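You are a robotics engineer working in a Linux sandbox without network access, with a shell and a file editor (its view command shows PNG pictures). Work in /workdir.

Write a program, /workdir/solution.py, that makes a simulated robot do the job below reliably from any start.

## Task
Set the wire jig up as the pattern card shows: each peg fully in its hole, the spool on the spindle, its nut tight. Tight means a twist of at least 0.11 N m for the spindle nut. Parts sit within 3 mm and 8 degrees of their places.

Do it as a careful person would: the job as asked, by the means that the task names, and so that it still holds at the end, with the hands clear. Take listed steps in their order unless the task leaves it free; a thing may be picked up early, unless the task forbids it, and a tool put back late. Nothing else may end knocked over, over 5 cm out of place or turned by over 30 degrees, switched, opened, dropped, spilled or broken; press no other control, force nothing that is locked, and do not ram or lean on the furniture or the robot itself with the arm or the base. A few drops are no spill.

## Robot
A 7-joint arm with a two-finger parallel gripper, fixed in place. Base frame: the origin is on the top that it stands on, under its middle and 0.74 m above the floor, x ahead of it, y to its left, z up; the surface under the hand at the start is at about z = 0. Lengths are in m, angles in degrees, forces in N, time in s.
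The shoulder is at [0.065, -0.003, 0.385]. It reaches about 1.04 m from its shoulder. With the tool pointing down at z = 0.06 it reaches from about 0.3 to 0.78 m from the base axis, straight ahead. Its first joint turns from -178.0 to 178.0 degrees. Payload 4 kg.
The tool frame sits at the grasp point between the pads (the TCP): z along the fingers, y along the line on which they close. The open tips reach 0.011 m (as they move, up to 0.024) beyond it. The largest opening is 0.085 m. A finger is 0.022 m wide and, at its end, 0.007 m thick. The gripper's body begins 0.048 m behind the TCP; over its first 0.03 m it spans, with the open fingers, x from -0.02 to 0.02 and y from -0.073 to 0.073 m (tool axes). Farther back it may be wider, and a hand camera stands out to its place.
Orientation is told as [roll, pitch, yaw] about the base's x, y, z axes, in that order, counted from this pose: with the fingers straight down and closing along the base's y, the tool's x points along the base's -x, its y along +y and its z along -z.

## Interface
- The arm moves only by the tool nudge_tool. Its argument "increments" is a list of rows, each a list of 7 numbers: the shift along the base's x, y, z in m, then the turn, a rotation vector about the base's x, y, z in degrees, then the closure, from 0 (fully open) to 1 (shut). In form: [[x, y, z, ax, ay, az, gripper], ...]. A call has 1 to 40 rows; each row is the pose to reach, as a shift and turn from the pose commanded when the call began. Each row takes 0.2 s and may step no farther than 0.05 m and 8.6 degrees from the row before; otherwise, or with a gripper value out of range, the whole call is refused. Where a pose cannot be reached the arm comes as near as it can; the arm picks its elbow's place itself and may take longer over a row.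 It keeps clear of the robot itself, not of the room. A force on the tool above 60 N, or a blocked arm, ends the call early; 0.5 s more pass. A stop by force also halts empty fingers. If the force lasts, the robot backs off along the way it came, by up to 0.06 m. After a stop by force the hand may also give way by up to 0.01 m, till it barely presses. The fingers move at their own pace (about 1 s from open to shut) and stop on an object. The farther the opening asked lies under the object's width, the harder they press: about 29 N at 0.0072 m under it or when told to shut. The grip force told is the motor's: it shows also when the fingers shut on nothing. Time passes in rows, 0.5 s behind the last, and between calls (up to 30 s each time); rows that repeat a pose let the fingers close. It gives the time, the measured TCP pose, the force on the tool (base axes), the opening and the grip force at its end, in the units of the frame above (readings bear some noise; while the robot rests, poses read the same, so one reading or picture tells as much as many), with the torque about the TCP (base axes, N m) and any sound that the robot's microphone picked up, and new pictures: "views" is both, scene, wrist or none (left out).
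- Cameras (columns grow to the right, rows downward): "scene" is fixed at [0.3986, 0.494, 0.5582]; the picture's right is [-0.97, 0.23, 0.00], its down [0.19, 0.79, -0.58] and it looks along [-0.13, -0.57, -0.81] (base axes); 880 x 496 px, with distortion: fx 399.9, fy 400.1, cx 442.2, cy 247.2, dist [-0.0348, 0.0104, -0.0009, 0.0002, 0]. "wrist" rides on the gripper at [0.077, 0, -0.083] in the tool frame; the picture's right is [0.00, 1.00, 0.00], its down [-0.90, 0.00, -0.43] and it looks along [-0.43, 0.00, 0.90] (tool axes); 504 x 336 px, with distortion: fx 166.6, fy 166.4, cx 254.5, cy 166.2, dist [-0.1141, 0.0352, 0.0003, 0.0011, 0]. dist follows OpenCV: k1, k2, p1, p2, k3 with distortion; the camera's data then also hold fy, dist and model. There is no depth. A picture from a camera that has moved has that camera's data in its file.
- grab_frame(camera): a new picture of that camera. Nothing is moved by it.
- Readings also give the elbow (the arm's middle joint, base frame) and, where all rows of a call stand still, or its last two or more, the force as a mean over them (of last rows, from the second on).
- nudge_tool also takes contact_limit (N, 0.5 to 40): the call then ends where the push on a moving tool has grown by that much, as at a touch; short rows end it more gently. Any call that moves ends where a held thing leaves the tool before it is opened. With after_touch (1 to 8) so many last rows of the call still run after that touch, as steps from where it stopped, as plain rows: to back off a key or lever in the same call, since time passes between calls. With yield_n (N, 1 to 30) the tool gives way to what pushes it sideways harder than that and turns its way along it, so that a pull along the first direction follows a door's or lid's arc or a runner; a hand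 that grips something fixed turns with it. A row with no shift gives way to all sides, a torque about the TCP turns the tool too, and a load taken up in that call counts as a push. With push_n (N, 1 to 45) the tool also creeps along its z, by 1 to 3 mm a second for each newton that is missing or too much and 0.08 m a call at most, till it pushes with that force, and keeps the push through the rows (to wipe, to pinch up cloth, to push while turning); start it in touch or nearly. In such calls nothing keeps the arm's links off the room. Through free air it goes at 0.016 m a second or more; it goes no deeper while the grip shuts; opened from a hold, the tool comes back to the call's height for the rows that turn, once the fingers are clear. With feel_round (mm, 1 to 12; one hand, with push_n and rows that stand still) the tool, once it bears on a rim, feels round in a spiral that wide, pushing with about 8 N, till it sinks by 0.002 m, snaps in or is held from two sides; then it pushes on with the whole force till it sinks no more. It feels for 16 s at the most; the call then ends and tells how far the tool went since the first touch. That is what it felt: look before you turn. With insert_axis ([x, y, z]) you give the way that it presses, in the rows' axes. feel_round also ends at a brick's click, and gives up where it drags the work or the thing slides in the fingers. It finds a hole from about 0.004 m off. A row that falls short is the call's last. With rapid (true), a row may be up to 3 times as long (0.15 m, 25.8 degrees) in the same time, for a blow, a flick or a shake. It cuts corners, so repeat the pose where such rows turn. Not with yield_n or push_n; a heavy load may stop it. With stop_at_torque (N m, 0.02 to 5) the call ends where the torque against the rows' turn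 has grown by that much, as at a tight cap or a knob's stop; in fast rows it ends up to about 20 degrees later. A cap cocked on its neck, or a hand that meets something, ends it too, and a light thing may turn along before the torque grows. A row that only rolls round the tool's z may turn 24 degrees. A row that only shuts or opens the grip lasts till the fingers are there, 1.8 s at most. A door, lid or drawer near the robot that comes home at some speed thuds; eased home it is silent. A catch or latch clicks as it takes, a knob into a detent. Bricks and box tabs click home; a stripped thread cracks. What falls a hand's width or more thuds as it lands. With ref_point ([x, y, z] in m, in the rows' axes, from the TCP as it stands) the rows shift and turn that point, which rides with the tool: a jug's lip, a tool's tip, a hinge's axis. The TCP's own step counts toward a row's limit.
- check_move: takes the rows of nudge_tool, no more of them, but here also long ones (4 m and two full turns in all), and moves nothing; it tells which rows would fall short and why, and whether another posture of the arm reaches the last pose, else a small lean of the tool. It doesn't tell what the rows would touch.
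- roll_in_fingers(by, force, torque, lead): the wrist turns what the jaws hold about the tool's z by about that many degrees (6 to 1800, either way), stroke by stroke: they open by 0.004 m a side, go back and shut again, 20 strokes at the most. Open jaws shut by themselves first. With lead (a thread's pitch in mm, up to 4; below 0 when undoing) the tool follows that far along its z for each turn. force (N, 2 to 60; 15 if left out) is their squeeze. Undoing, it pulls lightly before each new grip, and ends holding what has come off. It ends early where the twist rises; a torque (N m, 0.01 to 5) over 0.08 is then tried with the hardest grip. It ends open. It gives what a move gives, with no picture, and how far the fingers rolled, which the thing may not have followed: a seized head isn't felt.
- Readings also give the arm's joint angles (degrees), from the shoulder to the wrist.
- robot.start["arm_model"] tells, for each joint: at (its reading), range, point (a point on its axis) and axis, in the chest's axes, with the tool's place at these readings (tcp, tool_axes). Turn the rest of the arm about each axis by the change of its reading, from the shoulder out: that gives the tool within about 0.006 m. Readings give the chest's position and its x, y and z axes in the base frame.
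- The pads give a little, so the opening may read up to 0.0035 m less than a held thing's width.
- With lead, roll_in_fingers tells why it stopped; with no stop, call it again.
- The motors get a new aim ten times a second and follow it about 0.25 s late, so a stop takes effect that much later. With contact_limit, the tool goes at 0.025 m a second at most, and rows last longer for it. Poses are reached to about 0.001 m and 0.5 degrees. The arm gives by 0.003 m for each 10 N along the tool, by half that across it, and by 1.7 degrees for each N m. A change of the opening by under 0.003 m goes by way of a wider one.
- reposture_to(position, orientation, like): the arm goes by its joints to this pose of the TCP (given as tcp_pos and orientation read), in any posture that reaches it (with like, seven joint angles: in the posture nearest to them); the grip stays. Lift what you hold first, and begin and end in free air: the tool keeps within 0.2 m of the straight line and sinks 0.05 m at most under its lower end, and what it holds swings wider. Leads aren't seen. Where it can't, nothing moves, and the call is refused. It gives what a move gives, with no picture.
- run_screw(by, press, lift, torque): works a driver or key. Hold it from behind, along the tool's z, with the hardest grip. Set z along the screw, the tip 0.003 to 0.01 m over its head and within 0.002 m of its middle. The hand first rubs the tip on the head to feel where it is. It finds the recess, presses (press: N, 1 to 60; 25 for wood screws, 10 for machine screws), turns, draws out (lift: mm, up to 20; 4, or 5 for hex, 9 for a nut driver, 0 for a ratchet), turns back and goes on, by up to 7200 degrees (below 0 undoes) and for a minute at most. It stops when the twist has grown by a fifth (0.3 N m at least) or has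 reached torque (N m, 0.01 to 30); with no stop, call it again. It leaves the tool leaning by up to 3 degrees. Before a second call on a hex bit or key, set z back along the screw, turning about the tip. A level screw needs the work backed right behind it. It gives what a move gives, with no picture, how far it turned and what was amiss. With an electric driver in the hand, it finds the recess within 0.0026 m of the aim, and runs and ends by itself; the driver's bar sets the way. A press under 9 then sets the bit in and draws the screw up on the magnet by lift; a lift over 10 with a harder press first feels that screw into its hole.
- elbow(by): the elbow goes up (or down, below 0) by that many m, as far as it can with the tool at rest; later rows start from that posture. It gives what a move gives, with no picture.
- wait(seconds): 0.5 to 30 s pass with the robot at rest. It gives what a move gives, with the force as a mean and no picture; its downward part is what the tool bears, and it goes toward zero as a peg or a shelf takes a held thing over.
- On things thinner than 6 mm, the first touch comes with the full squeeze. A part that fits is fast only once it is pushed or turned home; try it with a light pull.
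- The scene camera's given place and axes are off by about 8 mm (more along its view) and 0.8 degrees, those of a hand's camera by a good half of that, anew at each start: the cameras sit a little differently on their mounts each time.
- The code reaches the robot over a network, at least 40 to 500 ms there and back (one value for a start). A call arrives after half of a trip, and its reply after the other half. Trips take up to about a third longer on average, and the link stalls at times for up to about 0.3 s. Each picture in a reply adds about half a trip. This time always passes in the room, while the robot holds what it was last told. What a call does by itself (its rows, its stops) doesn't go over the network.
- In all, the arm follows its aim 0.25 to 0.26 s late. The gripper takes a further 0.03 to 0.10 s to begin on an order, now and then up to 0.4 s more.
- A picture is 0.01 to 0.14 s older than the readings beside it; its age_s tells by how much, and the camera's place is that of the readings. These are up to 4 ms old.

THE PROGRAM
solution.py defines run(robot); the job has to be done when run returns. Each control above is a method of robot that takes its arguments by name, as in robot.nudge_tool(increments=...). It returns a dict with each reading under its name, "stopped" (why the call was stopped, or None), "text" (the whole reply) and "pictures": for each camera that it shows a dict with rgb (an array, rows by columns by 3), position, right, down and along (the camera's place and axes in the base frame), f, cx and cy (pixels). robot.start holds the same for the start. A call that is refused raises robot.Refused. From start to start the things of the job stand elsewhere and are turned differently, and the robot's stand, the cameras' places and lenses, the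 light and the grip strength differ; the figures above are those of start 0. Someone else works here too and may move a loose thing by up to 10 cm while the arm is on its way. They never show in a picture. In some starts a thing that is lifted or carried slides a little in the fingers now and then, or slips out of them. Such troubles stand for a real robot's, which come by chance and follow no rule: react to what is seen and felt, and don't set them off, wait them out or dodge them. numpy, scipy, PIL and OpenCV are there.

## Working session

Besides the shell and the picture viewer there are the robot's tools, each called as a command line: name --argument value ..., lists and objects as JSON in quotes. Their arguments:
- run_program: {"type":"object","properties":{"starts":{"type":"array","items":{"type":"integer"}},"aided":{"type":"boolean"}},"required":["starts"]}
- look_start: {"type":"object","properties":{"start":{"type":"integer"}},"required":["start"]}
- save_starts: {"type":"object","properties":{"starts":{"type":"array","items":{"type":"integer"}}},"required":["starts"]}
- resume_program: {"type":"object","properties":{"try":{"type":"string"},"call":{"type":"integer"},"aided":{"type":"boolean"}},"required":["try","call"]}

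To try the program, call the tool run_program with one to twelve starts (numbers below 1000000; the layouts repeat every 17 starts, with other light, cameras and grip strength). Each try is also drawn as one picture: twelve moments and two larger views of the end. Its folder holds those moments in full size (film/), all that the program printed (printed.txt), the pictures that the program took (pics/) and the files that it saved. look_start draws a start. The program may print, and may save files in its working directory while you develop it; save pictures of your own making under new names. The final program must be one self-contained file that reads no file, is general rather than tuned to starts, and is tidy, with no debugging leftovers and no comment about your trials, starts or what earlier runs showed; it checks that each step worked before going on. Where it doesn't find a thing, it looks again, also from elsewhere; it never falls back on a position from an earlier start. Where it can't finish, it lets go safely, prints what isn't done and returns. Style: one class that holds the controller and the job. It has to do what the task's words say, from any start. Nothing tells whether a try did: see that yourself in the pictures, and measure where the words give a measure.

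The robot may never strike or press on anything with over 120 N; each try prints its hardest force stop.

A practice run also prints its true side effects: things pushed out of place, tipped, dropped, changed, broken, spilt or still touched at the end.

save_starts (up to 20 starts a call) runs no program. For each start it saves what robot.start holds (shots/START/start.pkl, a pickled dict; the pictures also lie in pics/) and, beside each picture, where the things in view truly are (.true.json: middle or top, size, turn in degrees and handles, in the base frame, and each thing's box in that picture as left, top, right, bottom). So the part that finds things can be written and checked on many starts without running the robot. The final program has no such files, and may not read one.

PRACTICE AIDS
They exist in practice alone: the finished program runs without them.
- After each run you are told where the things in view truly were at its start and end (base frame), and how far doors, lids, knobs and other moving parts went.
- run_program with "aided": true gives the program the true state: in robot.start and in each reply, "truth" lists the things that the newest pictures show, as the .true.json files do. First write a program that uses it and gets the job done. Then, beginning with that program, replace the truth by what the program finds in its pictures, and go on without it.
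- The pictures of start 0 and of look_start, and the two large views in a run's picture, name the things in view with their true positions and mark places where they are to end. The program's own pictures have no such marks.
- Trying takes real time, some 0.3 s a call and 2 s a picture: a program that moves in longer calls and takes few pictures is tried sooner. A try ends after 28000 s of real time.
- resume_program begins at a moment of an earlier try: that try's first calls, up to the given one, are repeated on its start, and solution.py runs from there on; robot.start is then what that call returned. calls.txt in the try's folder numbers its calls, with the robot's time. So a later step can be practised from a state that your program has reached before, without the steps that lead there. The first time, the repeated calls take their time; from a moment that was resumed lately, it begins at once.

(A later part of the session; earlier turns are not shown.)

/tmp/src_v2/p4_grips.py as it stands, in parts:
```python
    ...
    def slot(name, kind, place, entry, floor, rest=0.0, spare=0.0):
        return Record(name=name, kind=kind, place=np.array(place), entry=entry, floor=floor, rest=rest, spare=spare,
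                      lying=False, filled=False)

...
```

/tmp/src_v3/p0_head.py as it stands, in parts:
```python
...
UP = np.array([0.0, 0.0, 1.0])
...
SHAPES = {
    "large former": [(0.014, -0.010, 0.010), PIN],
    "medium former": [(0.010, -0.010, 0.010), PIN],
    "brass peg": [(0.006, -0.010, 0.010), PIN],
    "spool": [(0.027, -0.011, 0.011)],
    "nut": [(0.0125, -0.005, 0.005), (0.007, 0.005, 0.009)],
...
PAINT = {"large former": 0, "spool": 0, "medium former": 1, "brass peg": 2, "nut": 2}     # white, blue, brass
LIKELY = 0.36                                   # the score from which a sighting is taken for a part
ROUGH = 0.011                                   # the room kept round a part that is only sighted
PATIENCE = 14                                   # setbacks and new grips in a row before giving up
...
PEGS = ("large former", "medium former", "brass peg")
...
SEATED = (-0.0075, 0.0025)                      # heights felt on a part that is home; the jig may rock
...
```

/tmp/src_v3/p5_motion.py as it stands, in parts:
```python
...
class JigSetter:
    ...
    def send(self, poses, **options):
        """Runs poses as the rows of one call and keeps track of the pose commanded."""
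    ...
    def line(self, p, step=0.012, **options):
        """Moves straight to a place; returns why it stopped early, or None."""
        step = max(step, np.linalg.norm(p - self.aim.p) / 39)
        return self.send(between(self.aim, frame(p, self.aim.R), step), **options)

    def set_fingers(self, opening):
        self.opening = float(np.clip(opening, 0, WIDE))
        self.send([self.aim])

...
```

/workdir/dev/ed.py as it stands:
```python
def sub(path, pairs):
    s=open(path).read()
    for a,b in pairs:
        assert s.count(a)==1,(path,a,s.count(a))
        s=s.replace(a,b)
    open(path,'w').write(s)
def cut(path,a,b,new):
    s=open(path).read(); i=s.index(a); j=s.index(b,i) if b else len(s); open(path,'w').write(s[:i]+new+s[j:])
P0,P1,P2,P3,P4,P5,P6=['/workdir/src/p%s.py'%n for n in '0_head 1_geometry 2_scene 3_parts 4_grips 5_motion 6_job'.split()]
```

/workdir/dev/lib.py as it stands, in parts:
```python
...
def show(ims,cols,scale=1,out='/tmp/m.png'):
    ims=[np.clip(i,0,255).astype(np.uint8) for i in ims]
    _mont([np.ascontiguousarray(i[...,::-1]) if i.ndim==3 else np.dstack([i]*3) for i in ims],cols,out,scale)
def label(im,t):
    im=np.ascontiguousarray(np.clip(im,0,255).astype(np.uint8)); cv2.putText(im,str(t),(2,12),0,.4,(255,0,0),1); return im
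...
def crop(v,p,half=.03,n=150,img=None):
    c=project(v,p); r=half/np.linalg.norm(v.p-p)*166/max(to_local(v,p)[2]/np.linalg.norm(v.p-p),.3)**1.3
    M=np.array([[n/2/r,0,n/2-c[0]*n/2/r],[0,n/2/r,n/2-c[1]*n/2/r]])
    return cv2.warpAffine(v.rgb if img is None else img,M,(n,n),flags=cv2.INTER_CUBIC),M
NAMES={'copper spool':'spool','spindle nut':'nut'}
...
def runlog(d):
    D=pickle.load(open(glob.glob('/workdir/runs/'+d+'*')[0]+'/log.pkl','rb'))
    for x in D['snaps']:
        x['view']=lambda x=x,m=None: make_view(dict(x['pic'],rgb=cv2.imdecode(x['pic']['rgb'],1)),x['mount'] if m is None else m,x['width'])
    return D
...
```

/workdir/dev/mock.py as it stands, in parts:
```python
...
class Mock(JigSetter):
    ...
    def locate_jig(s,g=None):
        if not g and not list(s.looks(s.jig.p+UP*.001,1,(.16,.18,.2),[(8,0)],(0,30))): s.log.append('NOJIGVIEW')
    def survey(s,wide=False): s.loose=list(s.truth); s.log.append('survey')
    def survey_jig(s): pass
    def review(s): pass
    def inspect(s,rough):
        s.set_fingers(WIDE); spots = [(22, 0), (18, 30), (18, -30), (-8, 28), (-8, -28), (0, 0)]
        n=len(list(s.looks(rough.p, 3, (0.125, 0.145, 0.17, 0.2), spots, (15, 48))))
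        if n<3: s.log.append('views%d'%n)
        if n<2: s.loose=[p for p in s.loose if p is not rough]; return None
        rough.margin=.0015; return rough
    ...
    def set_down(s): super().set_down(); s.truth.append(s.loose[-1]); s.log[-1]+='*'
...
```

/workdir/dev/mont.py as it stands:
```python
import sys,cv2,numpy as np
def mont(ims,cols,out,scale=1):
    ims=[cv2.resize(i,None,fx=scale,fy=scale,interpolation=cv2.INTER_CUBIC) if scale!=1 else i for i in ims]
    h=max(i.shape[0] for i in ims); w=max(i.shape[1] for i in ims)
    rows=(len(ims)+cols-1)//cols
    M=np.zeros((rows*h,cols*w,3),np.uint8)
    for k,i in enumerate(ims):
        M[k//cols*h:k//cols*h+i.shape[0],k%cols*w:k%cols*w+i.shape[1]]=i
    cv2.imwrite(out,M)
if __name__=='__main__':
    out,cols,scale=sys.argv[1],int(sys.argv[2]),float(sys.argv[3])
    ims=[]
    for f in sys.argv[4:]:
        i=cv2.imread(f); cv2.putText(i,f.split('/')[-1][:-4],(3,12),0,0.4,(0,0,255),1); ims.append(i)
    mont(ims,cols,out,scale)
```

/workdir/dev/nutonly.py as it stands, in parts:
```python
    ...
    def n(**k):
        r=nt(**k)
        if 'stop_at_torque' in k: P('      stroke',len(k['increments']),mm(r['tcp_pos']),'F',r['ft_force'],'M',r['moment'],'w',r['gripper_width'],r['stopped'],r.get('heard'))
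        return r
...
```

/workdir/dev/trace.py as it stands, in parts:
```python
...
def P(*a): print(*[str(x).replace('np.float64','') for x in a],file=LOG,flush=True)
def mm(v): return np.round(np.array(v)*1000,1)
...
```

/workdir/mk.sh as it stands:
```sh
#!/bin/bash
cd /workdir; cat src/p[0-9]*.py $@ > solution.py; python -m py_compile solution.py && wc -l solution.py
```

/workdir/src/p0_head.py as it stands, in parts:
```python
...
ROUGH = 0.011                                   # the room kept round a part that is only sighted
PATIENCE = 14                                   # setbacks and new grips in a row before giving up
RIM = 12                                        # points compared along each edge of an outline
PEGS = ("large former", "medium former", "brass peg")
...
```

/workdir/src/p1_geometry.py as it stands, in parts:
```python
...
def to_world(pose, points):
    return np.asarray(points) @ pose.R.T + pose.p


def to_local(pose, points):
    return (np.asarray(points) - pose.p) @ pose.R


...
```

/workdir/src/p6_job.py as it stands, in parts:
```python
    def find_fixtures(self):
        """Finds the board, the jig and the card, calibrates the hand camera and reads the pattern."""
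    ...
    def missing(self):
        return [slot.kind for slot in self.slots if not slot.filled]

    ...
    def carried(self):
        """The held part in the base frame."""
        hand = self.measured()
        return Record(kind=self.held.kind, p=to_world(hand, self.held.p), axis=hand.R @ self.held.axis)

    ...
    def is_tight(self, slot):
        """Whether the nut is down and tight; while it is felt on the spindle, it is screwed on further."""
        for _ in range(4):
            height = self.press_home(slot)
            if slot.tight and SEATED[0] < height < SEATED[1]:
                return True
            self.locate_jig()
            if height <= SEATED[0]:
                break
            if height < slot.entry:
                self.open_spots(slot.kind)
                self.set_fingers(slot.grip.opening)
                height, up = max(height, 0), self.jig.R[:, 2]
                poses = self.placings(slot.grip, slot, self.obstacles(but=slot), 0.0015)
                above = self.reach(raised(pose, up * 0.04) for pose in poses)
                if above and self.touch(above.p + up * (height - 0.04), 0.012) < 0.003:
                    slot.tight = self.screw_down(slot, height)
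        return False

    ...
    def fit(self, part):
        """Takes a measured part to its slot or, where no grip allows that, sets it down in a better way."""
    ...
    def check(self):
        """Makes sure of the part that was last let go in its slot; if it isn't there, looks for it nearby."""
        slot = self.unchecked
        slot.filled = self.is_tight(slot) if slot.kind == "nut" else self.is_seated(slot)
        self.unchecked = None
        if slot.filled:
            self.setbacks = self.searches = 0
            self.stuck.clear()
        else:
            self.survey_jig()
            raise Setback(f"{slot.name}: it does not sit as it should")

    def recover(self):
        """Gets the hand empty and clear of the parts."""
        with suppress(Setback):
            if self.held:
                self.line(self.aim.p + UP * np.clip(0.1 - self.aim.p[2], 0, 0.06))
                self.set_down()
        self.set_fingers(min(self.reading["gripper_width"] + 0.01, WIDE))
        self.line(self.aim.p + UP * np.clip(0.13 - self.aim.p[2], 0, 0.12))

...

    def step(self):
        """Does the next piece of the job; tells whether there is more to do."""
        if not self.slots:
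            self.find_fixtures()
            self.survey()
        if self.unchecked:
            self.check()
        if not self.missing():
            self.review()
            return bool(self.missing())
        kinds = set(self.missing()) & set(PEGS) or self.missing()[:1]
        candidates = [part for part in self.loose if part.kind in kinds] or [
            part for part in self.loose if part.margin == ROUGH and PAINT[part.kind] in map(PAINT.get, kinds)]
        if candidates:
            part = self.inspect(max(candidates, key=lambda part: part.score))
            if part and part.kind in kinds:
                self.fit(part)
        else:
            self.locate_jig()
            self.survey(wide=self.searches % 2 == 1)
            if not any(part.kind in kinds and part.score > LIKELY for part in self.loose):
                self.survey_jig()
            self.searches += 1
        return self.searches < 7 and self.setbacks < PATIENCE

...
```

```bash
cd /workdir && cat > /tmp/e.py <<'EOF'
exec(open('/workdir/dev/ed.py').read())
sub(P6,[('''            if height <= SEATED[0]:
                break
            if height < slot.entry:
''','''            if SEATED[0] < height < slot.entry:
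'''),
('''        with suppress(Setback):
            if self.held:
                self.line(self.aim.p + UP * np.clip(0.1 - self.aim.p[2], 0, 0.06))
                self.set_down()
''','''        with suppress(Setback):
            if self.held:
                self.line(self.aim.p + UP * np.clip(0.1 - self.aim.p[2], 0, 0.06))
                self.set_down()
''')])
cut(P6,'    def step(self):',None,'''    def next_kinds(self):
        """The kinds of part whose turn it is: the pegs, then the spool, then the nut."""
        kinds = [kind for kind in self.missing() if kind not in self.left_out]
        return set(kinds) & set(PEGS) or set(kinds[:1])

    def step(self):
        """Does the next piece of the job; tells whether there is more to do."""
        if not self.slots:
            self.find_fixtures()
            self.survey()
        if self.unchecked:
            self.check()
        kinds = self.next_kinds()
        if not kinds:
            self.review()
            return bool(self.next_kinds())
        candidates = [part for part in self.loose if part.kind in kinds] or [
            part for part in self.loose if part.margin == ROUGH and PAINT[part.kind] in map(PAINT.get, kinds)]
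        if candidates:
            part = self.inspect(max(candidates, key=lambda part: part.score))
            if part and part.kind in kinds:
                self.fit(part)
        else:
            self.locate_jig()
            self.survey(wide=self.searches % 2 == 1)
            if not any(part.kind in kinds and part.score > LIKELY for part in self.loose):
                self.survey_jig()
            self.searches += 1
        return True

    def run(self):
        for _ in range(150):
            try:
                if not self.step():
                    break
            except (Setback, self.robot.Refused, ValueError, cv2.error) as setback:
                print(f"Setback: {setback}.")
                self.setbacks += 1
                self.recover()
            if self.setbacks >= PATIENCE or self.searches >= SEARCHES:
                kinds = self.next_kinds()
                if not kinds:
                    break
                self.left_out |= kinds | ({"nut"} if "spool" in kinds else set())
                self.setbacks, self.searches, self.unchecked = 0, 0, None
        self.recover()
        undone = [slot.name for slot in self.slots if not slot.filled] if self.slots else ["everything"]
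        print("Not done: " + "; ".join(undone) if undone else "The jig is set up as the card shows.")


def run(robot):
    JigSetter(robot).run()
''')
sub(P0,[('''PATIENCE = 14                                   # setbacks and new grips in a row before giving up
''','''PATIENCE, SEARCHES = 14, 7                      # setbacks, and searches, in a row before a part is left out
''')])
sub(P5,[('''        self.setbacks = self.searches = 0 ''','''        self.left_out = set()                   # kinds of part that were given up
        self.setbacks = self.searches = 0 ''')])
EOF
python /tmp/e.py && cat > dev/drops.py <<'EOF'
def inject(J,robot,P):
    """lets parts fall on their way to a slot, to exercise the recovery"""
    global SEARCHES
    SEARCHES=3
    rnd=np.random.default_rng(int(abs(robot.start['tcp_pos'][0])*1e4)); done={}; state={'spot':None}
    br,fo=J.bring,J.follow
    def bring(spot):
        state['spot']=spot
        try: return br(spot)
        finally: state['spot']=None
    def follow(poses):
        s=state['spot']
        if J.held and s is not None and s.name and len(poses)>3 and s.name not in done:
            done[s.name]=1
            if rnd.random()<{'large former':.9,'brass peg':.4}.get(s.kind,.6):
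                k=len(poses) if rnd.random()<.5 else int(len(poses)*rnd.uniform(.4,1))+1
                fo(poses[:k]); held=J.held; P('   DROP',held.kind,'jig',mm(to_local(J.jig,J.carried().p)))
                J.held=None; J.set_fingers(held.width+.008); J.set_fingers(0); J.held=held
                J.send([J.aim])
        return fo(poses)
    J.bring,J.follow=bring,follow
    nt=robot.nudge_tool; n=[0]
    def nudge(**k):
        r=nt(**k)
        if 'stop_at_torque' in k:
            n[0]+=1
            if r['stopped']: P('      stroke',n[0],len(k['increments']),mm(r['tcp_pos']),'F',r['ft_force'],'M',r['moment'],r['stopped'][:20],r.get('heard'))
        return r
    robot.nudge_tool=nudge
EOF
./mk.sh dev/trace.py dev/drops.py; (nohup python dev/mock.py 108 150 > /tmp/mock_a.txt 2>&1 &)
```

```text
1841 solution.py
```

run_program --starts '[144,137,140,143,146,151]' --aided true

```text
start 144: the program ran to its end; ended at 1716 s after 808 calls; force stops 0; side effects: none; picture: runs/017_start144/film.png
truly, at the start (base frame, m): wire jig middle [0.347, -0.017, 0.033], turned -163.0 degrees; large former middle [0.514, 0.014, 0.016], turned -75.0 degrees; large former middle [0.783, -0.206, 0.016], turned -58.0 degrees; medium former middle [0.42, -0.188, 0.028], turned -138.0 degrees; medium former middle [0.689, -0.229, 0.028], turned 109.0 degrees; brass peg middle [0.749, -0.255, 0.016], turned 89.0 degrees; brass peg middle [0.618, -0.25, 0.006], turned 63.0 degrees; brass peg middle [0.69, -0.161, 0.021], turned 148.0 degrees; brass peg middle [0.57, -0.15, 0.03], turned -52.0 degrees; brass peg middle [0.511, -0.246, 0.016], turned -64.0 degrees; copper spool middle [0.314, -0.2, 0.023], turned 75.0 degrees; spindle nut middle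 [0.195, -0.253, 0.012], turned -4.0 degrees; jig pattern card middle [0.417, -0.373, 0.133], turned -178.0 degrees; jig parts board middle [0.44, -0.136, 0.013], turned -180.0 degrees
truly, at the end (base frame, m): wire jig middle [0.347, -0.016, 0.033], turned -163.0 degrees; large former middle [0.423, -0.013, 0.036], turned -74.0 degrees; large former middle [0.349, -0.031, 0.044], turned -114.0 degrees; medium former middle [0.329, 0.02, 0.033], turned -38.0 degrees; medium former middle [0.405, 0.044, 0.031], turned 142.0 degrees; brass peg middle [0.374, 0.013, 0.034], turned 95.0 degrees; brass peg middle [0.361, 0.051, 0.031], turned 2.0 degrees; brass peg middle [0.416, -0.057, 0.04], turned 111.0 degrees; brass peg middle [0.403, -0.016, 0.038], turned 175.0 degrees; brass peg middle [0.385, -0.025, 0.037], turned 14.0 degrees; copper spool middle [0.276, -0.06, 0.035], turned 49.0 degrees; spindle nut middle [0.276, -0.058, 0.054], turned -142.0 degrees; jig parts board middle [0.44, -0.137, 0.013], turned -180.0 degrees; jig pattern card middle [0.417, -0.373, 0.133], turned -178.0 degrees
Setback: the medium former left the fingers.
Setback: the brass peg left the fingers.
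Setback: the large former left the fingers.
Not done: large former in F3; brass peg in E1

start 137: the program ran to its end; ended at 2939 s after 1314 calls; force stops 0; side effects: none; picture: runs/017_start137/film.png
truly, at the start (base frame, m): wire jig middle [0.482, 0.113, 0.035], turned 49.0 degrees; large former middle [0.557, 0.355, 0.028], turned 68.0 degrees; large former middle [0.547, 0.426, 0.016], turned -170.0 degrees; medium former middle [0.709, 0.407, 0.016], turned -135.0 degrees; medium former middle [0.412, 0.257, 0.016], turned 18.0 degrees; brass peg middle [0.619, 0.424, 0.016], turned 120.0 degrees; brass peg middle [0.484, 0.339, 0.016], turned -124.0 degrees; brass peg middle [0.413, 0.199, 0.028], turned -137.0 degrees; brass peg middle [0.523, 0.291, 0.028], turned -127.0 degrees; brass peg middle [0.66, 0.359, 0.028], turned -137.0 degrees; copper spool middle [0.334, -0.09, 0.023], turned 49.0 degrees; spindle nut middle [0.344, 0.189, 0.007], turned 136.0 degrees; jig parts board middle [0.478, 0.144, 0.013], turned -135.0 degrees; jig pattern card middle [0.66, -0.041, 0.133], turned -130.0 degrees
truly, at the end (base frame, m): wire jig middle [0.481, 0.11, 0.035], turned 48.0 degrees; large former middle [0.418, 0.068, 0.039], turned 34.0 degrees; large former middle [0.483, 0.106, 0.048], turned -132.0 degrees; medium former middle [0.462, 0.029, 0.039], turned -156.0 degrees; medium former middle [0.51, 0.167, 0.032], turned -42.0 degrees; brass peg middle [0.401, 0.11, 0.039], turned 109.0 degrees; brass peg middle [0.475, 0.072, 0.039], turned -150.0 degrees; brass peg middle [0.444, 0.099, 0.039], turned -163.0 degrees; brass peg middle [0.504, 0.045, 0.039], turned -154.0 degrees; brass peg middle [0.428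, 0.14, 0.039], turned -149.0 degrees; copper spool middle [0.377, 0.301, 0.011], turned -77.0 degrees; spindle nut middle [0.344, 0.189, 0.007], turned 136.0 degrees; jig parts board middle [0.478, 0.143, 0.013], turned -135.0 degrees; jig pattern card middle [0.66, -0.041, 0.133], turned -130.0 degrees
Setback: the large former left the fingers.
Setback: the medium former left the fingers.
Setback: large former in B3: it did not go in.
Setback: large former in B3: it does not sit as it should.
Setback: the medium former left the fingers.
Setback: the large former is no longer where it was.
Setback: large former in B3: it did not go in.
Setback: the large former left the fingers.
Setback: spool on the spindle: it did not go in.
Setback: spool on the spindle: it did not go in.
Setback: spool on the spindle: it did not go in.
Setback: spool on the spindle: it did not go in.
Setback: spool on the spindle: it did not go in.
Setback: spool on the spindle: it did not go in.
Setback: spool on the spindle: it did not go in.
Setback: spool on the spindle: it did not go in.
Setback: spool on the spindle: it did not go in.
Setback: spool on the spindle: it did not go in.
Setback: spool on the spindle: it did not go in.
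Setback: spool on the spindle: it did not go in.
Setback: spool on the spindle: it did not go in.
Setback: spool on the spindle: it did not go in.
Not done: large former in F3; medium former in F6; spool on the spindle; nut tight on the spindle

start 140: the program ran to its end; ended at 2897 s after 1126 calls; force stops 0; side effects: none; picture: runs/017_start140/film.png
truly, at the start (base frame, m): wire jig middle [0.49, 0.156, 0.035], turned -135.0 degrees; large former middle [0.698, 0.248, 0.028], turned -150.0 degrees; large former middle [0.745, 0.409, 0.016], turned 59.0 degrees; medium former middle [0.648, 0.271, 0.028], turned -92.0 degrees; medium former middle [0.678, 0.471, 0.016], turned -128.0 degrees; brass peg middle [0.611, 0.39, 0.028], turned -64.0 degrees; brass peg middle [0.371, 0.213, 0.016], turned 139.0 degrees; brass peg middle [0.662, 0.437, 0.028], turned -80.0 degrees; brass peg middle [0.523, 0.314, 0.028], turned 144.0 degrees; brass peg middle [0.51, 0.346, 0.016], turned -3.0 degrees; copper spool middle [0.368, -0.072, 0.023], turned 168.0 degrees; spindle nut middle [0.356, 0.063, 0.019], turned 28.0 degrees
truly, at the end (base frame, m): wire jig middle [0.49, 0.156, 0.035], turned -135.0 degrees; large former middle [0.554, 0.188, 0.048], turned -73.0 degrees; large former middle [0.575, 0.213, 0.048], turned 141.0 degrees; medium former middle [0.514, 0.236, 0.039], turned -90.0 degrees; medium former middle [0.486, 0.208, 0.039], turned -112.0 degrees; brass peg middle [0.542, 0.123, 0.039], turned -169.0 degrees; brass peg middle [0.471, 0.222, 0.039], turned 66.0 degrees; brass peg middle [0.528, 0.166, 0.039], turned -95.0 degrees; brass peg middle [0.5, 0.194, 0.039], turned 131.0 degrees; brass peg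 middle [0.57, 0.152, 0.039], turned -175.0 degrees; copper spool middle [0.447, 0.084, 0.033], turned 112.0 degrees; spindle nut middle [0.356, 0.063, 0.019], turned 28.0 degrees; jig parts board middle [0.514, 0.18, 0.013], turned -135.0 degrees; jig pattern card middle [0.675, -0.035, 0.133], turned -125.0 degrees
Setback: the large former left the fingers.
Setback: the medium former left the fingers.
Setback: brass peg in D5: it did not go in.
Setback: brass peg in D5: it did not go in.
Setback: brass peg in D5: it does not sit as it should.
Setback: large former in B3: it did not go in.
Setback: large former in B3: it does not sit as it should.
Setback: brass peg in D5: it did not go in.
Setback: brass peg in D5: it does not sit as it should.
Setback: brass peg in D5: it did not go in.
Setback: brass peg in D5: it does not sit as it should.
Setback: brass peg in D5: it did not go in.
Setback: no grip was found on the brass peg.
Setback: no grip was found on the brass peg.
Setback: the fingers met something beside the brass peg.
Setback: the fingers met something beside the brass peg.
Setback: the fingers met something beside the brass peg.
Setback: the brass peg left the fingers.
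Setback: the large former is no longer where it was.
Setback: the spool left the fingers.
Not done: large former in B3; large former in F3; medium former in F6; spool on the spindle; nut tight on the spindle

start 143: the program ran to its end; ended at 1769 s after 676 calls; force stops 0; side effects: none; picture: runs/017_start143/film.png
truly, at the start (base frame, m): wire jig middle [0.644, 0.236, 0.035], turned 0.0 degrees; large former middle [0.508, 0.1, 0.016], turned -31.0 degrees; large former middle [0.415, 0.118, 0.016], turned 126.0 degrees; medium former middle [0.354, 0.325, 0.028], turned 0.0 degrees; medium former middle [0.488, 0.198, 0.03], turned 65.0 degrees; brass peg middle [0.37, 0.116, 0.006], turned 15.0 degrees; brass peg middle [0.335, 0.371, 0.016], turned 156.0 degrees; brass peg middle [0.368, 0.096, 0.016], turned 121.0 degrees; brass peg middle [0.328, 0.107, 0.016], turned 4.0 degrees; brass peg middle [0.721, 0.105, 0.016], turned -111.0 degrees; copper spool middle [0.868, 0.202, 0.023], turned -56.0 degrees; spindle nut middle [0.569, 0.109, 0.007], turned 171.0 degrees; jig pattern card middle [0.609, 0.478, 0.133], turned -9.0 degrees; jig parts board middle [0.61, 0.236, 0.013], turned 0.0 degrees
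truly, at the end (base frame, m): wire jig middle [0.646, 0.234, 0.035], turned 0.0 degrees; large former middle [0.639, 0.201, 0.05], turned 153.0 degrees; large former middle [0.572, 0.255, 0.039], turned 141.0 degrees; medium former middle [0.518, 0.251, 0.022], turned 34.0 degrees; medium former middle [0.572, 0.194, 0.039], turned 50.0 degrees; brass peg middle [0.612, 0.214, 0.039], turned 94.0 degrees; brass peg middle [0.556, 0.272, 0.04], turned 107.0 degrees; brass peg middle [0.612, 0.174, 0.039], turned -150.0 degrees; brass peg middle [0.612, 0.254, 0.039], turned 49.0 degrees; brass peg middle [0.592, 0.294, 0.039], turned -81.0 degrees; copper spool middle [0.728, 0.254, 0.033], turned -57.0 degrees; spindle nut middle [0.727, 0.254, 0.053], turned -166.0 degrees; jig parts board middle [0.61, 0.236, 0.013], turned 0.0 degrees; jig pattern card middle [0.609, 0.478, 0.133], turned -9.0 degrees
Setback: the medium former left the fingers.
Setback: the large former left the fingers.
Setback: the brass peg left the fingers.
Setback: the fingers missed the medium former.
Setback: no grip was found on the medium former.
Setback: the large former left the fingers.
Setback: no grip was found on the medium former.
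Setback: no grip was found on the medium former.
Setback: no grip was found on the medium former.
Setback: no grip was found on the medium former.
Setback: no grip was found on the medium former.
Setback: no grip was found on the medium former.
Setback: no grip was found on the medium former.
Setback: no grip was found on the medium former.
Setback: no grip was found on the medium former.
Setback: no grip was found on the medium former.
Setback: no grip was found on the medium former.
Not done: large former in F3; brass peg in E1

start 146: the program ran to its end; ended at 2444 s after 900 calls; force stops 0; side effects: jig white1 on the floor; picture: runs/017_start146/film.png
truly, at the start (base frame, m): wire jig middle [0.384, 0.191, 0.035], turned -135.0 degrees; large former middle [0.704, 0.346, 0.016], turned -81.0 degrees; large former middle [0.424, 0.449, 0.016], turned -91.0 degrees; medium former middle [0.66, 0.462, 0.016], turned 96.0 degrees; medium former middle [0.399, 0.388, 0.016], turned 5.0 degrees; brass peg middle [0.592, 0.438, 0.028], turned 20.0 degrees; brass peg middle [0.549, 0.405, 0.028], turned 138.0 degrees; brass peg middle [0.555, 0.496, 0.016], turned -142.0 degrees; brass peg middle [0.64, 0.295, 0.016], turned -36.0 degrees; brass peg middle [0.596, 0.49, 0.016], turned -76.0 degrees; copper spool middle [0.225, 0.225, 0.011], turned 16.0 degrees; spindle nut middle [0.204, -0.033, 0.007], turned 20.0 degrees; jig parts board middle [0.407, 0.215, 0.013], turned -135.0 degrees
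truly, at the end (base frame, m): wire jig middle [0.384, 0.191, 0.035], turned -135.0 degrees; large former middle [0.45, 0.23, 0.039], turned -79.0 degrees; medium former middle [0.408, 0.272, 0.039], turned 111.0 degrees; medium former middle [0.351, 0.215, 0.039], turned 37.0 degrees; brass peg middle [0.465, 0.187, 0.039], turned -12.0 degrees; brass peg middle [0.393, 0.229, 0.039], turned 142.0 degrees; brass peg middle [0.436, 0.159, 0.039], turned 126.0 degrees; brass peg middle [0.365, 0.257, 0.039], turned -20.0 degrees; brass peg middle [0.422, 0.201, 0.039], turned -91.0 degrees; copper spool middle [0.341, 0.119, 0.033], turned -44.0 degrees; spindle nut middle [0.341, 0.12, 0.059], turned 66.0 degrees; jig parts board middle [0.407, 0.215, 0.013], turned -135.0 degrees; jig pattern card middle [0.585, -0.001, 0.133], turned -136.0 degrees
Setback: the large former left the fingers.
Setback: the brass peg left the fingers.
Setback: the brass peg left the fingers.
Setback: brass peg in C1: it did not go in.
Setback: the nut left the fingers.
Not done: large former in F3; nut tight on the spindle

start 151: the program ran to its end; ended at 1786 s after 863 calls; force stops 0; side effects: none; picture: runs/017_start151/film.png
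truly, at the start (base frame, m): wire jig middle [0.378, 0.173, 0.035], turned 128.0 degrees; large former middle [0.748, 0.348, 0.016], turned 174.0 degrees; large former middle [0.704, 0.381, 0.016], turned -166.0 degrees; medium former middle [0.646, 0.433, 0.016], turned -117.0 degrees; medium former middle [0.679, 0.126, 0.016], turned 165.0 degrees; brass peg middle [0.524, 0.354, 0.016], turned -112.0 degrees; brass peg middle [0.588, 0.228, 0.028], turned -19.0 degrees; brass peg middle [0.47, 0.291, 0.016], turned -1.0 degrees; brass peg middle [0.582, 0.195, 0.03], turned -53.0 degrees; brass peg middle [0.435, 0.282, 0.016], turned 81.0 degrees; copper spool middle [0.271, -0.101, 0.011], turned -72.0 degrees; spindle nut middle [0.568, 0.115, 0.019], turned -15.0 degrees; jig parts board middle [0.478, 0.144, 0.013], turned -135.0 degrees
truly, at the end (base frame, m): wire jig middle [0.378, 0.173, 0.035], turned 128.0 degrees; large former middle [0.407, 0.102, 0.039], turned 136.0 degrees; large former middle [0.358, 0.166, 0.039], turned -168.0 degrees; medium former middle [0.405, 0.203, 0.039], turned -131.0 degrees; medium former middle [0.455, 0.14, 0.039], turned -108.0 degrees; brass peg middle [0.383, 0.134, 0.039], turned -118.0 degrees; brass peg middle [0.339, 0.13, 0.05], turned -1.0 degrees; brass peg middle [0.446, 0.183, 0.039], turned -8.0 degrees; brass peg middle [0.363, 0.093, 0.039], turned -53.0 degrees; brass peg middle [0.415, 0.158, 0.039], turned -164.0 degrees; copper spool middle [0.328, 0.197, 0.045], turned -5.0 degrees; spindle nut middle [0.568, 0.115, 0.019], turned -16.0 degrees; jig parts board middle [0.478, 0.144, 0.013], turned -135.0 degrees; jig pattern card middle [0.65, -0.071, 0.133], turned -134.0 degrees
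Setback: the large former left the fingers.
Setback: the medium former left the fingers.
Setback: the medium former left the fingers.
Setback: the brass peg left the fingers.
Setback: the medium former left the fingers.
Setback: the spool left the fingers.
Not done: brass peg in E1; spool on the spindle; nut tight on the spindle
```

```bash
cd /workdir; cat /tmp/mock_a.txt | cut -c1-250 | awk '{print $1,$2,$3,$4,$7,$NF}' | tr '\n' ';'; echo; grep BAD /tmp/mock_a.txt | cut -c1-600; grep -h -E 'DROP|stroke' runs/017*/log.txt | cut -c1-160
```

```text
OK 108 L1 105s 0.45 arc90;OK 109 L8 112s 0.39 arc90;OK 110 L9 136s 0.53 arc90;OK 111 L7 91s 0.60 arc90;OK 112 L2 121s 0.38 arc70;OK 113 L4 81s 0.43 arc90;OK 114 L0 55s 0.47 arc90;OK 115 L10 93s 0.43 arc90;OK 116 L3 62s 0.32 arc90;OK 117 L0 289s 0.46 s0>0;OK 118 L6 213s 0.49 arc90;OK 119 L6 143s 0.34 arc90;OK 120 L4 199s 0.48 arc90;OK 121 L3 151s 0.44 arc70;OK 122 L14 147s 0.57 arc90;OK 123 L1 139s 0.46 arc90;OK 124 L14 141s 0.36 arc90;OK 125 L7 103s 0.59 arc90;OK 126 L4 108s 0.45 arc90;OK 127 L8 122s 0.40 arc90;OK 128 L11 174s 0.58 arc90;OK 129 L8 72s 0.28 arc70;OK 130 L12 179s 0.63 arc90;OK 131 L7 135s 0.57 arc90;OK 132 L14 110s 0.45 arc90;OK 133 L8 143s 0.47 arc75;OK 134 L13 105s 0.49 arc90;OK 135 L7 78s 0.79 arc55;OK 136 L16 69s 0.71 arc90;OK 137 L7 72s 0.61 arc90;OK 138 L10 110s 0.42 arc90;OK 139 L6 67s 0.41 arc90;OK 140 L10 74s 0.42 arc90;OK 141 L6 81s 0.38 arc90;OK 142 L1 101s 0.38 arc55;OK 143 L15 64s 0.51 arc60;OK 144 L4 53s 0.55 arc90;OK 145 L8 79s 0.35 arc90;OK 146 L14 78s 0.56 arc90;OK 147 L3 63s 0.50 arc90;OK 148 L3 78s 0.46 arc90;OK 149 L4 70s 0.47 arc65;
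   DROP large former jig [-37.8  18.4  53.2]
   DROP medium former jig [-12.6 -13.8  78.2]
   DROP medium former jig [ 55.5 -26.6  79.2]
   DROP large former jig [41.4 20.3 54.5]
   DROP large former jig [-38.8  20.4  51.6]
   DROP medium former jig [  1.2 -38.7  79.7]
   DROP brass peg jig [20.5 58.9 52.6]
   DROP spool jig [114.4  19.9  67. ]
   DROP medium former jig [-98.5  11.7  51.6]
   DROP large former jig [-59.5 -46.4  48.1]
   DROP brass peg jig [-33.2  45.3  50.1]
   DROP large former jig [40.6 21.  51.6]
      stroke 24 18 [727.1 253.7  72.9] F [-0.1, 0.8, 0.5] M [0.0, -0.01, -0.16] stopped in row 16: t None
      stroke 25 10 [726.6 254.3  74.2] F [-0.9, -0.9, 0.4] M [0.04, 0.0, -0.11] stopped in row 2: th None
   DROP medium former jig [-39.6 -40.2  53.7]
   DROP brass peg jig [-22.   43.7  79.6]
   DROP large former jig [40.7 20.2 52.7]
      stroke 32 14 [279.9 -54.4  77.4] F [0.5, 0.4, 0.2] M [-0.03, 0.01, -0.13] stopped in row 3: th None
      stroke 33 10 [278.  -55.3  77.4] F [-0.5, 0.2, 0.1] M [0.02, 0.08, -0.15] stopped in row 4: th None
   DROP large former jig [-62.4 -24.   50.4]
   DROP brass peg jig [-72.9 -28.7  76.7]
   DROP brass peg jig [-18.7  58.7  55.5]
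   DROP nut jig [115.8  20.3  64.1]
   DROP large former jig [ 23.4 -99.   52.3]
   DROP medium former jig [ 27.3 -99.1  41.9]
   DROP brass peg jig [22.3 57.4 53. ]
   DROP medium former jig [  38.9 -115.1   51. ]
   DROP spool jig [75.8 25.6 64.9]
```

```bash
cd /workdir && cat > /tmp/a.py <<'EOF'
exec(open('/workdir/dev/lib.py').read())
ims=[]
for s in (144,137,140,143,146,151):
    D=runlog('017_start%d'%s)
    xs=[x for x in D['snaps'] if 'review' in x['stack'] or 'survey_jig' in x['stack']][-2:]
    for x in xs:
        v=x['view'](); ims.append(label(crop(v,to_world(x['jig'],[.03,0,0]),.13,400)[0],s))
show(ims,4)
EOF
python /tmp/a.py
```

```text
(no output)
```

View /tmp/m.png

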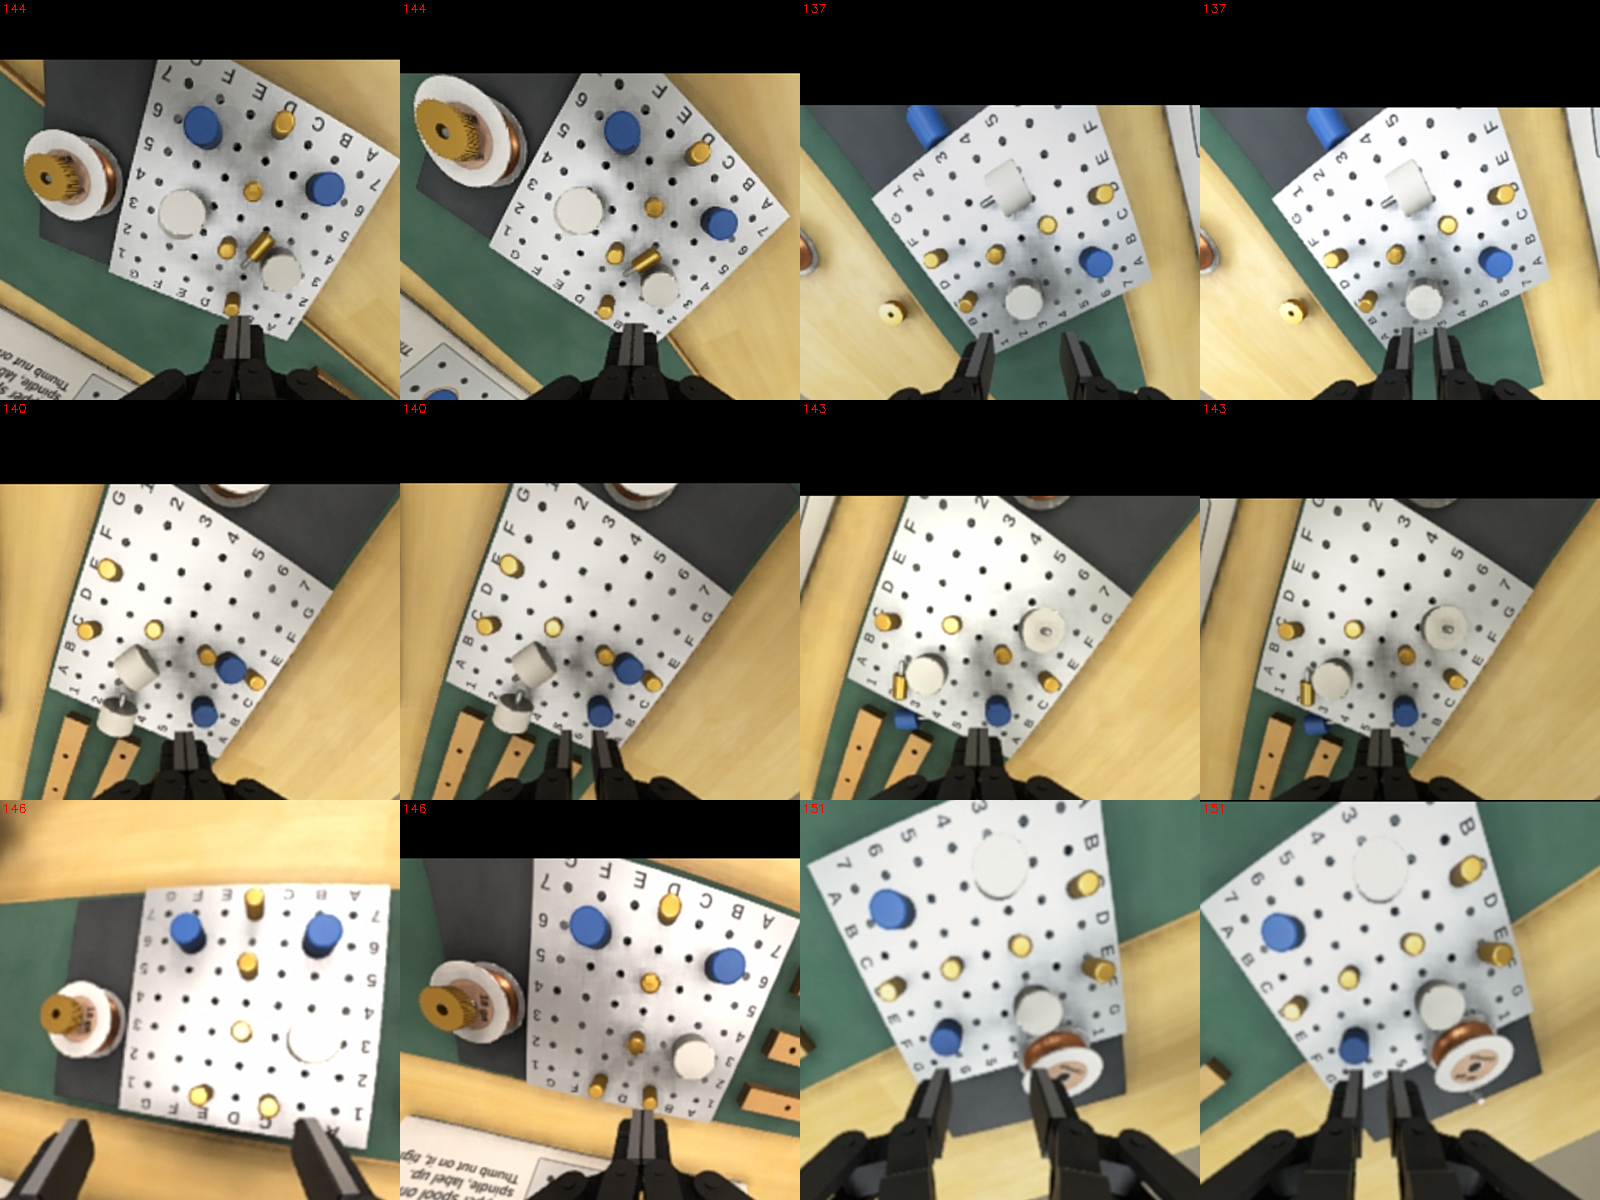

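```bash
cd /workdir && grep 'OK  117' /tmp/mock_a.txt | cut -c1-900; for d in runs/01[0-7]*; do [ -f $d/log.txt ] || continue; n=$(grep -c '< pick ' $d/log.txt); s=$(grep -c 'left the fingers' $d/printed.txt); dr=$(grep -c DROP $d/log.txt); sl=$(grep -c SLIDE $d/log.txt); echo -n "$(basename $d):$n/$((s-dr))/$sl  "; done; echo; for d in runs/01[0-6]*; do [ -f $d/log.txt ] || continue; grep -H -B3 -m9 '^ *! [a-z_]* the .* left the fingers' $d/log.txt | grep -E '\* (nudge|repos)|! (pick|bring|set_down|touch|swing)' | sed -e 's/runs.//' -e 's/.log.txt//' -e 's/q \[[^]]*\]//' -e 's/  */ /g' | cut -c1-170; done
```

```text
OK  117 L0 289s spindle r 0.46 reps 0 b90>-110* b90>50 l0>0 b0>0 l0>0 m0>30 m0>10 b90>-110* b90>-45 [no grip was found on the brass peg.] b0>0 [no grip was found on the brass peg.] SHOVE100 [no grip was found on the brass peg.] b90>-110* b90>45 s0>0 n0>10 arc90
010_start51:0/0/0  010_start52:0/0/0  010_start53:0/0/0  011_start51:12/0/0  012_start53:0/0/0  012_start54:0/0/0  012_start56:13/2/0  012_start57:12/0/0  012_start58:12/0/0  012_start59:0/0/0  012_start60:14/0/0  012_start61:13/0/0  012_start62:16/0/0  012_start64:15/0/0  012_start65:17/1/0  012_start67:12/0/0  013_start69:11/0/0  013_start70:17/1/0  013_start71:13/0/0  013_start72:11/0/0  013_start77:10/1/0  013_start80:11/0/1  013_start83:13/0/0  014_start100:13/1/0  014_start87:14/1/0  014_start88:14/0/0  014_start90:12/0/0  014_start91:12/0/0  014_start93:12/0/0  014_start94:89/0/0  014_start96:14/0/0  015_start101:12/0/0  015_start110:10/1/0  015_start111:15/0/0  015_start92:12/1/0  015_start98:16/3/0  015_start99:15/0/0  016_start102:2/0/0  016_start108:3/0/1  016_start116:2/0/0  016_start127:4/0/0  017_start137:27/0/1  017_start140:17/0/0  017_start143:13/0/0  017_start144:17/0/0  017_start146:15/0/0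  017_start151:18/1/0  
012_start56- * nudge_tool {} [430.4 348.5 46.4] F [0.1, -0.4, 0.5] stopped in row 8: the held thing left the tool; the commanded pose is now the measured one ('stopped in
012_start56: ! touch the spool left the fingers
012_start56: ! set_down the spool left the fingers
012_start56- * nudge_tool {} [330.6 196.8 95.4] F [-0.1, 0.6, -0.4] stopped in row 6: the held thing left the tool; the commanded pose is now the measured one ('stopped i
012_start56: ! pick the nut left the fingers
012_start65- * nudge_tool {} [176.9 477.3 219.4] F [0.5, 0.6, 0.7] stopped in row 4: the held thing left the tool; the commanded pose is now the measured one ('stopped in
012_start65: ! bring the large former left the fingers
013_start70: ! bring the large former left the fingers
013_start77: ! bring the medium former left the fingers
014_start100- * nudge_tool {} [636.6 299.2 98.5] F [-1.2, 1.5, -0.7] stopped in row 6: the held thing left the tool; the commanded pose is now the measured one ('stopped 
014_start100: ! bring the large former left the fingers
014_start87- * nudge_tool {} [710.7 284.6 44.9] F [0.3, 0.2, 1.1] stopped in row 3: the held thing left the tool; the commanded pose is now the measured one ('stopped in 
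014_start87: ! pick the medium former left the fingers
015_start110- * reposture_to {} [843.2 -10.4 199.7] F [0.1, 0.1, -0.2] None
015_start110- * reposture_to {} [803.3 113.8 186.3] F [-0.4, -0.3, 0.2] the held thing left the tool; the commanded pose is now the measured one ('heard', 'thud, thud, th
015_start110: ! bring the large former left the fingers
015_start110: ! set_down the large former left the fingers
015_start92- * nudge_tool {} [349.2 52.5 92. ] F [0.7, 0.4, -0.6] stopped in row 6: the held thing left the tool; the commanded pose is now the measured one ('stopped in 
015_start92: ! pick the brass peg left the fingers
015_start98- * nudge_tool {} [497.3 315.3 130.4] F [-0.4, -0.4, -0.5] stopped in row 9: the held thing left the tool; the commanded pose is now the measured one ('stopped
015_start98: ! bring the brass peg left the fingers
015_start98: ! bring the brass peg left the fingers
015_start98: ! set_down the brass peg left the fingers
015_start98: ! bring the nut left the fingers
```

```bash
cd /workdir && grep -n -A14 '> shove' runs/017_start143/log.txt | grep -v elbow | cut -c1-150 | head -70; grep -c '> shove' runs/017*/log.txt; cat > /tmp/a.py <<'EOF'
exec(open('/workdir/dev/lib.py').read())
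for s in (144,137,140,143,146,151):
    D=runlog('017_start%d'%s); seen=[]
    for i,x in enumerate(D['snaps']):
        if not x['jig'] or not x['filled']: continue
        for t in x['truth'] or []:
            k=NAMES.get(t['name'],t['name'])
            if k in SHAPES:
                l=to_local(x['jig'],t['centre'])
                if -.11<l[0]<.18 and abs(l[1])<.11 and l[2]<.03 and not (x['held'] and x['held'].kind==k and np.linalg.norm(x['hand'].p-t['centre'])<.04):
                    if any(sl.kind==k and f and np.linalg.norm((sl.place-l)[:2])<.004 for sl,f in zip(D['slots'],x['filled'])): continue
                    for e in seen:
                        if e[0]==k and np.linalg.norm(e[1]-l)<.004: e[3].append((i,x['stack'][-1:] )); break
                    else: seen.append((k,l,t['tilt'],[(i,x['stack'][-1:])]))
    print(s)
    for k,l,t,L in seen:
        c={}
        for i,st in L: c[''.join(st)]=c.get(''.join(st),0)+1
        if len(L)>2: print('  ',k,np.round(l*1e3),t,L[0][0],L[-1][0],{a:b for a,b in c.items() if a in('inspect','survey_jig')})
EOF
python /tmp/a.py
```

```text
333: > shove medium former[515.5 255.3  22. ] 0.90 @866/1394
334- > recover @898/1560
335- > inspect medium former[515.5 255.3  22. ] 0.36 @900/1563
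336- < inspect medium former[515.7 255.3  22. ] 0.91 err [ 0.6 -0.4  0. ] tilt 90/90 24s
337- > plan_pick medium former[515.7 255.3  22. ] 0.91 medium former in F6 @908/1587
338- > plan_pick medium former[515.7 255.3  22. ] 0.91 tilt90 @908/1591
339- > plan_pick medium former[515.7 255.3  22. ] 0.91 tilt180 @908/1653
340: > shove medium former[515.7 255.3  22. ] 0.91 @908/1662
341- > recover @940/1801
342- > inspect medium former[515.7 255.3  22. ] 0.36 @943/1803
343- < inspect medium former[515.5 255.2  22. ] 0.95 err [ 0.5 -0.3  0. ] tilt 90/90 25s
344- > plan_pick medium former[515.5 255.2  22. ] 0.95 medium former in F6 @952/1828
345- > plan_pick medium former[515.5 255.2  22. ] 0.95 tilt90 @952/1832
346- > plan_pick medium former[515.5 255.2  22. ] 0.95 tilt180 @952/1883
347: > shove medium former[515.5 255.2  22. ] 0.95 @952/1887
348- > recover @984/1997
349- > inspect medium former[515.5 255.2  22. ] 0.36 @987/1999
350- < inspect medium former[515.5 255.3  22. ] 0.94 err [ 0.5 -0.3  0. ] tilt 90/90 19s
351- > plan_pick medium former[515.5 255.3  22. ] 0.94 medium former in F6 @995/2018
352- > plan_pick medium former[515.5 255.3  22. ] 0.94 tilt90 @995/2022
353- > plan_pick medium former[515.5 255.3  22. ] 0.94 tilt180 @995/2070
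354: > shove medium former[515.5 255.3  22. ] 0.94 @995/2075
355- > recover @1028/2241
356- > inspect medium former[515.5 255.3  22. ] 0.36 @1030/2244
357- < inspect medium former[515.5 255.4  22. ] 0.93 err [ 0.6 -0.1  0. ] tilt 90/90 22s
358- > plan_pick medium former[515.5 255.4  22. ] 0.93 medium former in F6 @1039/2266
359- > plan_pick medium former[515.5 255.4  22. ] 0.93 tilt90 @1039/2271
360- > plan_pick medium former[515.5 255.4  22. ] 0.93 tilt180 @1039/2321
361: > shove medium former[515.5 255.4  22. ] 0.93 @1039/2327
362- > recover @1071/2446
363- > inspect medium former[515.5 255.4  22. ] 0.36 @1073/2448
364- < inspect medium former[515.6 255.3  22. ] 0.90 err [ 0.7 -0.2  0. ] tilt 90/90 20s
365- > plan_pick medium former[515.6 255.3  22. ] 0.90 medium former in F6 @1080/2468
366- > plan_pick medium former[515.6 255.3  22. ] 0.90 tilt90 @1080/2472
367- > plan_pick medium former[515.6 255.3  22. ] 0.90 tilt180 @1080/2496
368: > shove medium former[515.6 255.3  22. ] 0.90 @1080/2499
369- > recover @1113/2640
370- > inspect medium former[515.6 255.3  22. ] 0.36 @1115/2643
371- < inspect medium former[515.3 255.3  22. ] 0.94 err [ 0.5 -0.3  0. ] tilt 90/90 19s
372- > plan_pick medium former[515.3 255.3  22. ] 0.94 medium former in F6 @1123/2662
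373- > plan_pick medium former[515.3 255.3  22. ] 0.94 tilt90 @1123/2664
374- > plan_pick medium former[515.3 255.3  22. ] 0.94 tilt180 @1123/2693
375: > shove medium former[515.3 255.3  22. ] 0.94 @1123/2697
376- > recover @1155/2807
377- > inspect medium former[515.3 255.3  22. ] 0.36 @1158/2809
378- < inspect medium former[515.6 255.3  22. ] 0.94 err [ 0.5 -0.3  0. ] tilt 90/90 21s
379- > plan_pick medium former[515.6 255.3  22. ] 0.94 medium former in F6 @1165/2830
380- > plan_pick medium former[515.6 255.3  22. ] 0.94 tilt90 @1165/2832
381- > plan_pick medium former[515.6 255.3  22. ] 0.94 tilt180 @1165/2868
382: > shove medium former[515.6 255.3  22. ] 0.94 @1165/2871
383- > recover @1197/2980
384- > inspect medium former[515.6 255.3  22. ] 0.36 @1199/2983
385- < inspect medium former[515.6 255.5  22. ] 0.92 err [ 0.7 -0.1  0. ] tilt 90/90 20s
386- > plan_pick medium former[515.6 255.5  22. ] 0.92 medium former in F6 @1207/3003
387- > plan_pick medium former[515.6 255.5  22. ] 0.92 tilt90 @1207/3008
388- > plan_pick medium former[515.6 255.5  22. ] 0.92 tilt180 @1207/3057
389: > shove medium former[515.6 255.5  22. ] 0.92 @1207/3060
390- > recover @1239/3187
391- > inspect medium former[515.6 255.5  22. ] 0.36 @1241/3189
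392- < inspect medium former[515.5 255.3  22. ] 0.92 err [ 0.7 -0.2  0. ] tilt 90/90 20s
393- > plan_pick medium former[515.5 255.3  22. ] 0.92 medium former in F6 @1249/3210
394- > plan_pick medium former[515.5 255.3  22. ] 0.92 tilt90 @1249/3212
395- > plan_pick medium former[515.5 255.3  22. ] 0.92 tilt180 @1249/3251
396: > shove medium former[515.5 255.3  22. ] 0.92 @1249/3256
397- > recover @1281/3370
398- > inspect medium former[515.5 255.3  22. ] 0.36 @1284/3373
399- < inspect medium former[515.5 255.2  22. ] 0.94 err [ 0.7 -0.3  0. ] tilt 90/90 19s
400- > plan_pick medium former[515.5 255.2  22. ] 0.94 medium former in F6 @1292/3392
401- > plan_pick medium former[515.5 255.2  22. ] 0.94 tilt90 @1292/3396
402- > plan_pick medium former[515.5 255.2  22. ] 0.94 tilt180 @1292/3435
runs/017_start137/log.txt:0
runs/017_start140/log.txt:1
runs/017_start143/log.txt:11
runs/017_start144/log.txt:0
runs/017_start146/log.txt:0
runs/017_start151/log.txt:0
144
   brass peg [-21.  24.   6.] 94 37 41 {'inspect': 3}
   brass peg [-19.  16.   7.] 95 42 184 {'inspect': 61, 'survey_jig': 6}
   large former [35. 11. 12.] 43 50 183 {'inspect': 55, 'survey_jig': 6}
137
   brass peg [ 53. 109.  -6.] 0 9 30 {'inspect': 9}
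   large former [-69.  27.  15.] 91 23 103 {'inspect': 42, 'survey_jig': 3}
   medium former [-30. -39.  11.] 90 28 48 {'inspect': 11, 'survey_jig': 3}
   large former [-40.  20.   6.] 0 37 104 {'survey_jig': 3, 'inspect': 33}
   medium former [  4. -74.  11.] 91 50 60 {'inspect': 6}
   medium former [106.  12.  -1.] 90 96 181 {'inspect': 24, 'survey_jig': 9}
   large former [33. -4. 15.] 90 109 317 {'inspect': 51, 'survey_jig': 9}
   medium former [102.  10.  -1.] 90 182 204 {'inspect': 9}
   medium former [98. 12. -1.] 90 205 277 {'inspect': 18}
   medium former [96. 16. -1.] 90 278 317 {'inspect': 9}
140
   brass peg [-102.  -88.   -6.] 0 10 41 {'inspect': 15}
   large former [-66.  20.  14.] 90 29 345 {'inspect': 129, 'survey_jig': 30}
   medium former [ -0. -40.   5.] 0 33 345 {'inspect': 126, 'survey_jig': 30}
   brass peg [ -0. -20.   4.] 0 45 103 {'inspect': 33, 'survey_jig': 12}
   large former [-29.  20.  14.] 90 65 129 {'survey_jig': 9, 'inspect': 39}
   brass peg [11. -2.  6.] 90 77 117 {'survey_jig': 6, 'inspect': 24}
   brass peg [55. -1.  6.] 91 89 102 {'survey_jig': 3, 'inspect': 9}
   brass peg [ 25. -22.   6.] 91 99 162 {'inspect': 36, 'survey_jig': 3}
   brass peg [ 3. -4.  6.] 90 118 133 {'inspect': 12}
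   large former [-35.  23.  14.] 90 130 345 {'inspect': 69, 'survey_jig': 18}
   spool [115.  21.  -2.] 0 273 345 {'inspect': 15, 'survey_jig': 9}
143
   medium former [-103.   23.  -12.] 90 23 85 {'inspect': 36}
   brass peg [-33.  45.  16.] 0 36 64 {'inspect': 18}
   brass peg [-56.  36.   6.] 90 65 143 {'inspect': 54}
   medium former [-92.  15. -12.] 90 86 143 {'inspect': 45}
   large former [ 29. -33.  16.] 180 93 143 {'inspect': 39}
146
   brass peg [-71. -50.   6.] 90 44 135 {'inspect': 39, 'survey_jig': 3}
   brass peg [-19.  60.   5.] 0 63 136 {'inspect': 27, 'survey_jig': 3}
   nut [115.  19.  25.] 0 214 273 {'inspect': 6, 'survey_jig': 9}
151
   large former [ 23. -99.  -6.] 0 28 39 {'inspect': 9}
   large former [ 72. -99. -18.] 180 40 67 {'inspect': 18}
   brass peg [22. 57. 17.] 0 92 259 {'inspect': 27, 'survey_jig': 18}
   spool [84. 24. 12.] 19 203 259 {'survey_jig': 9}
```

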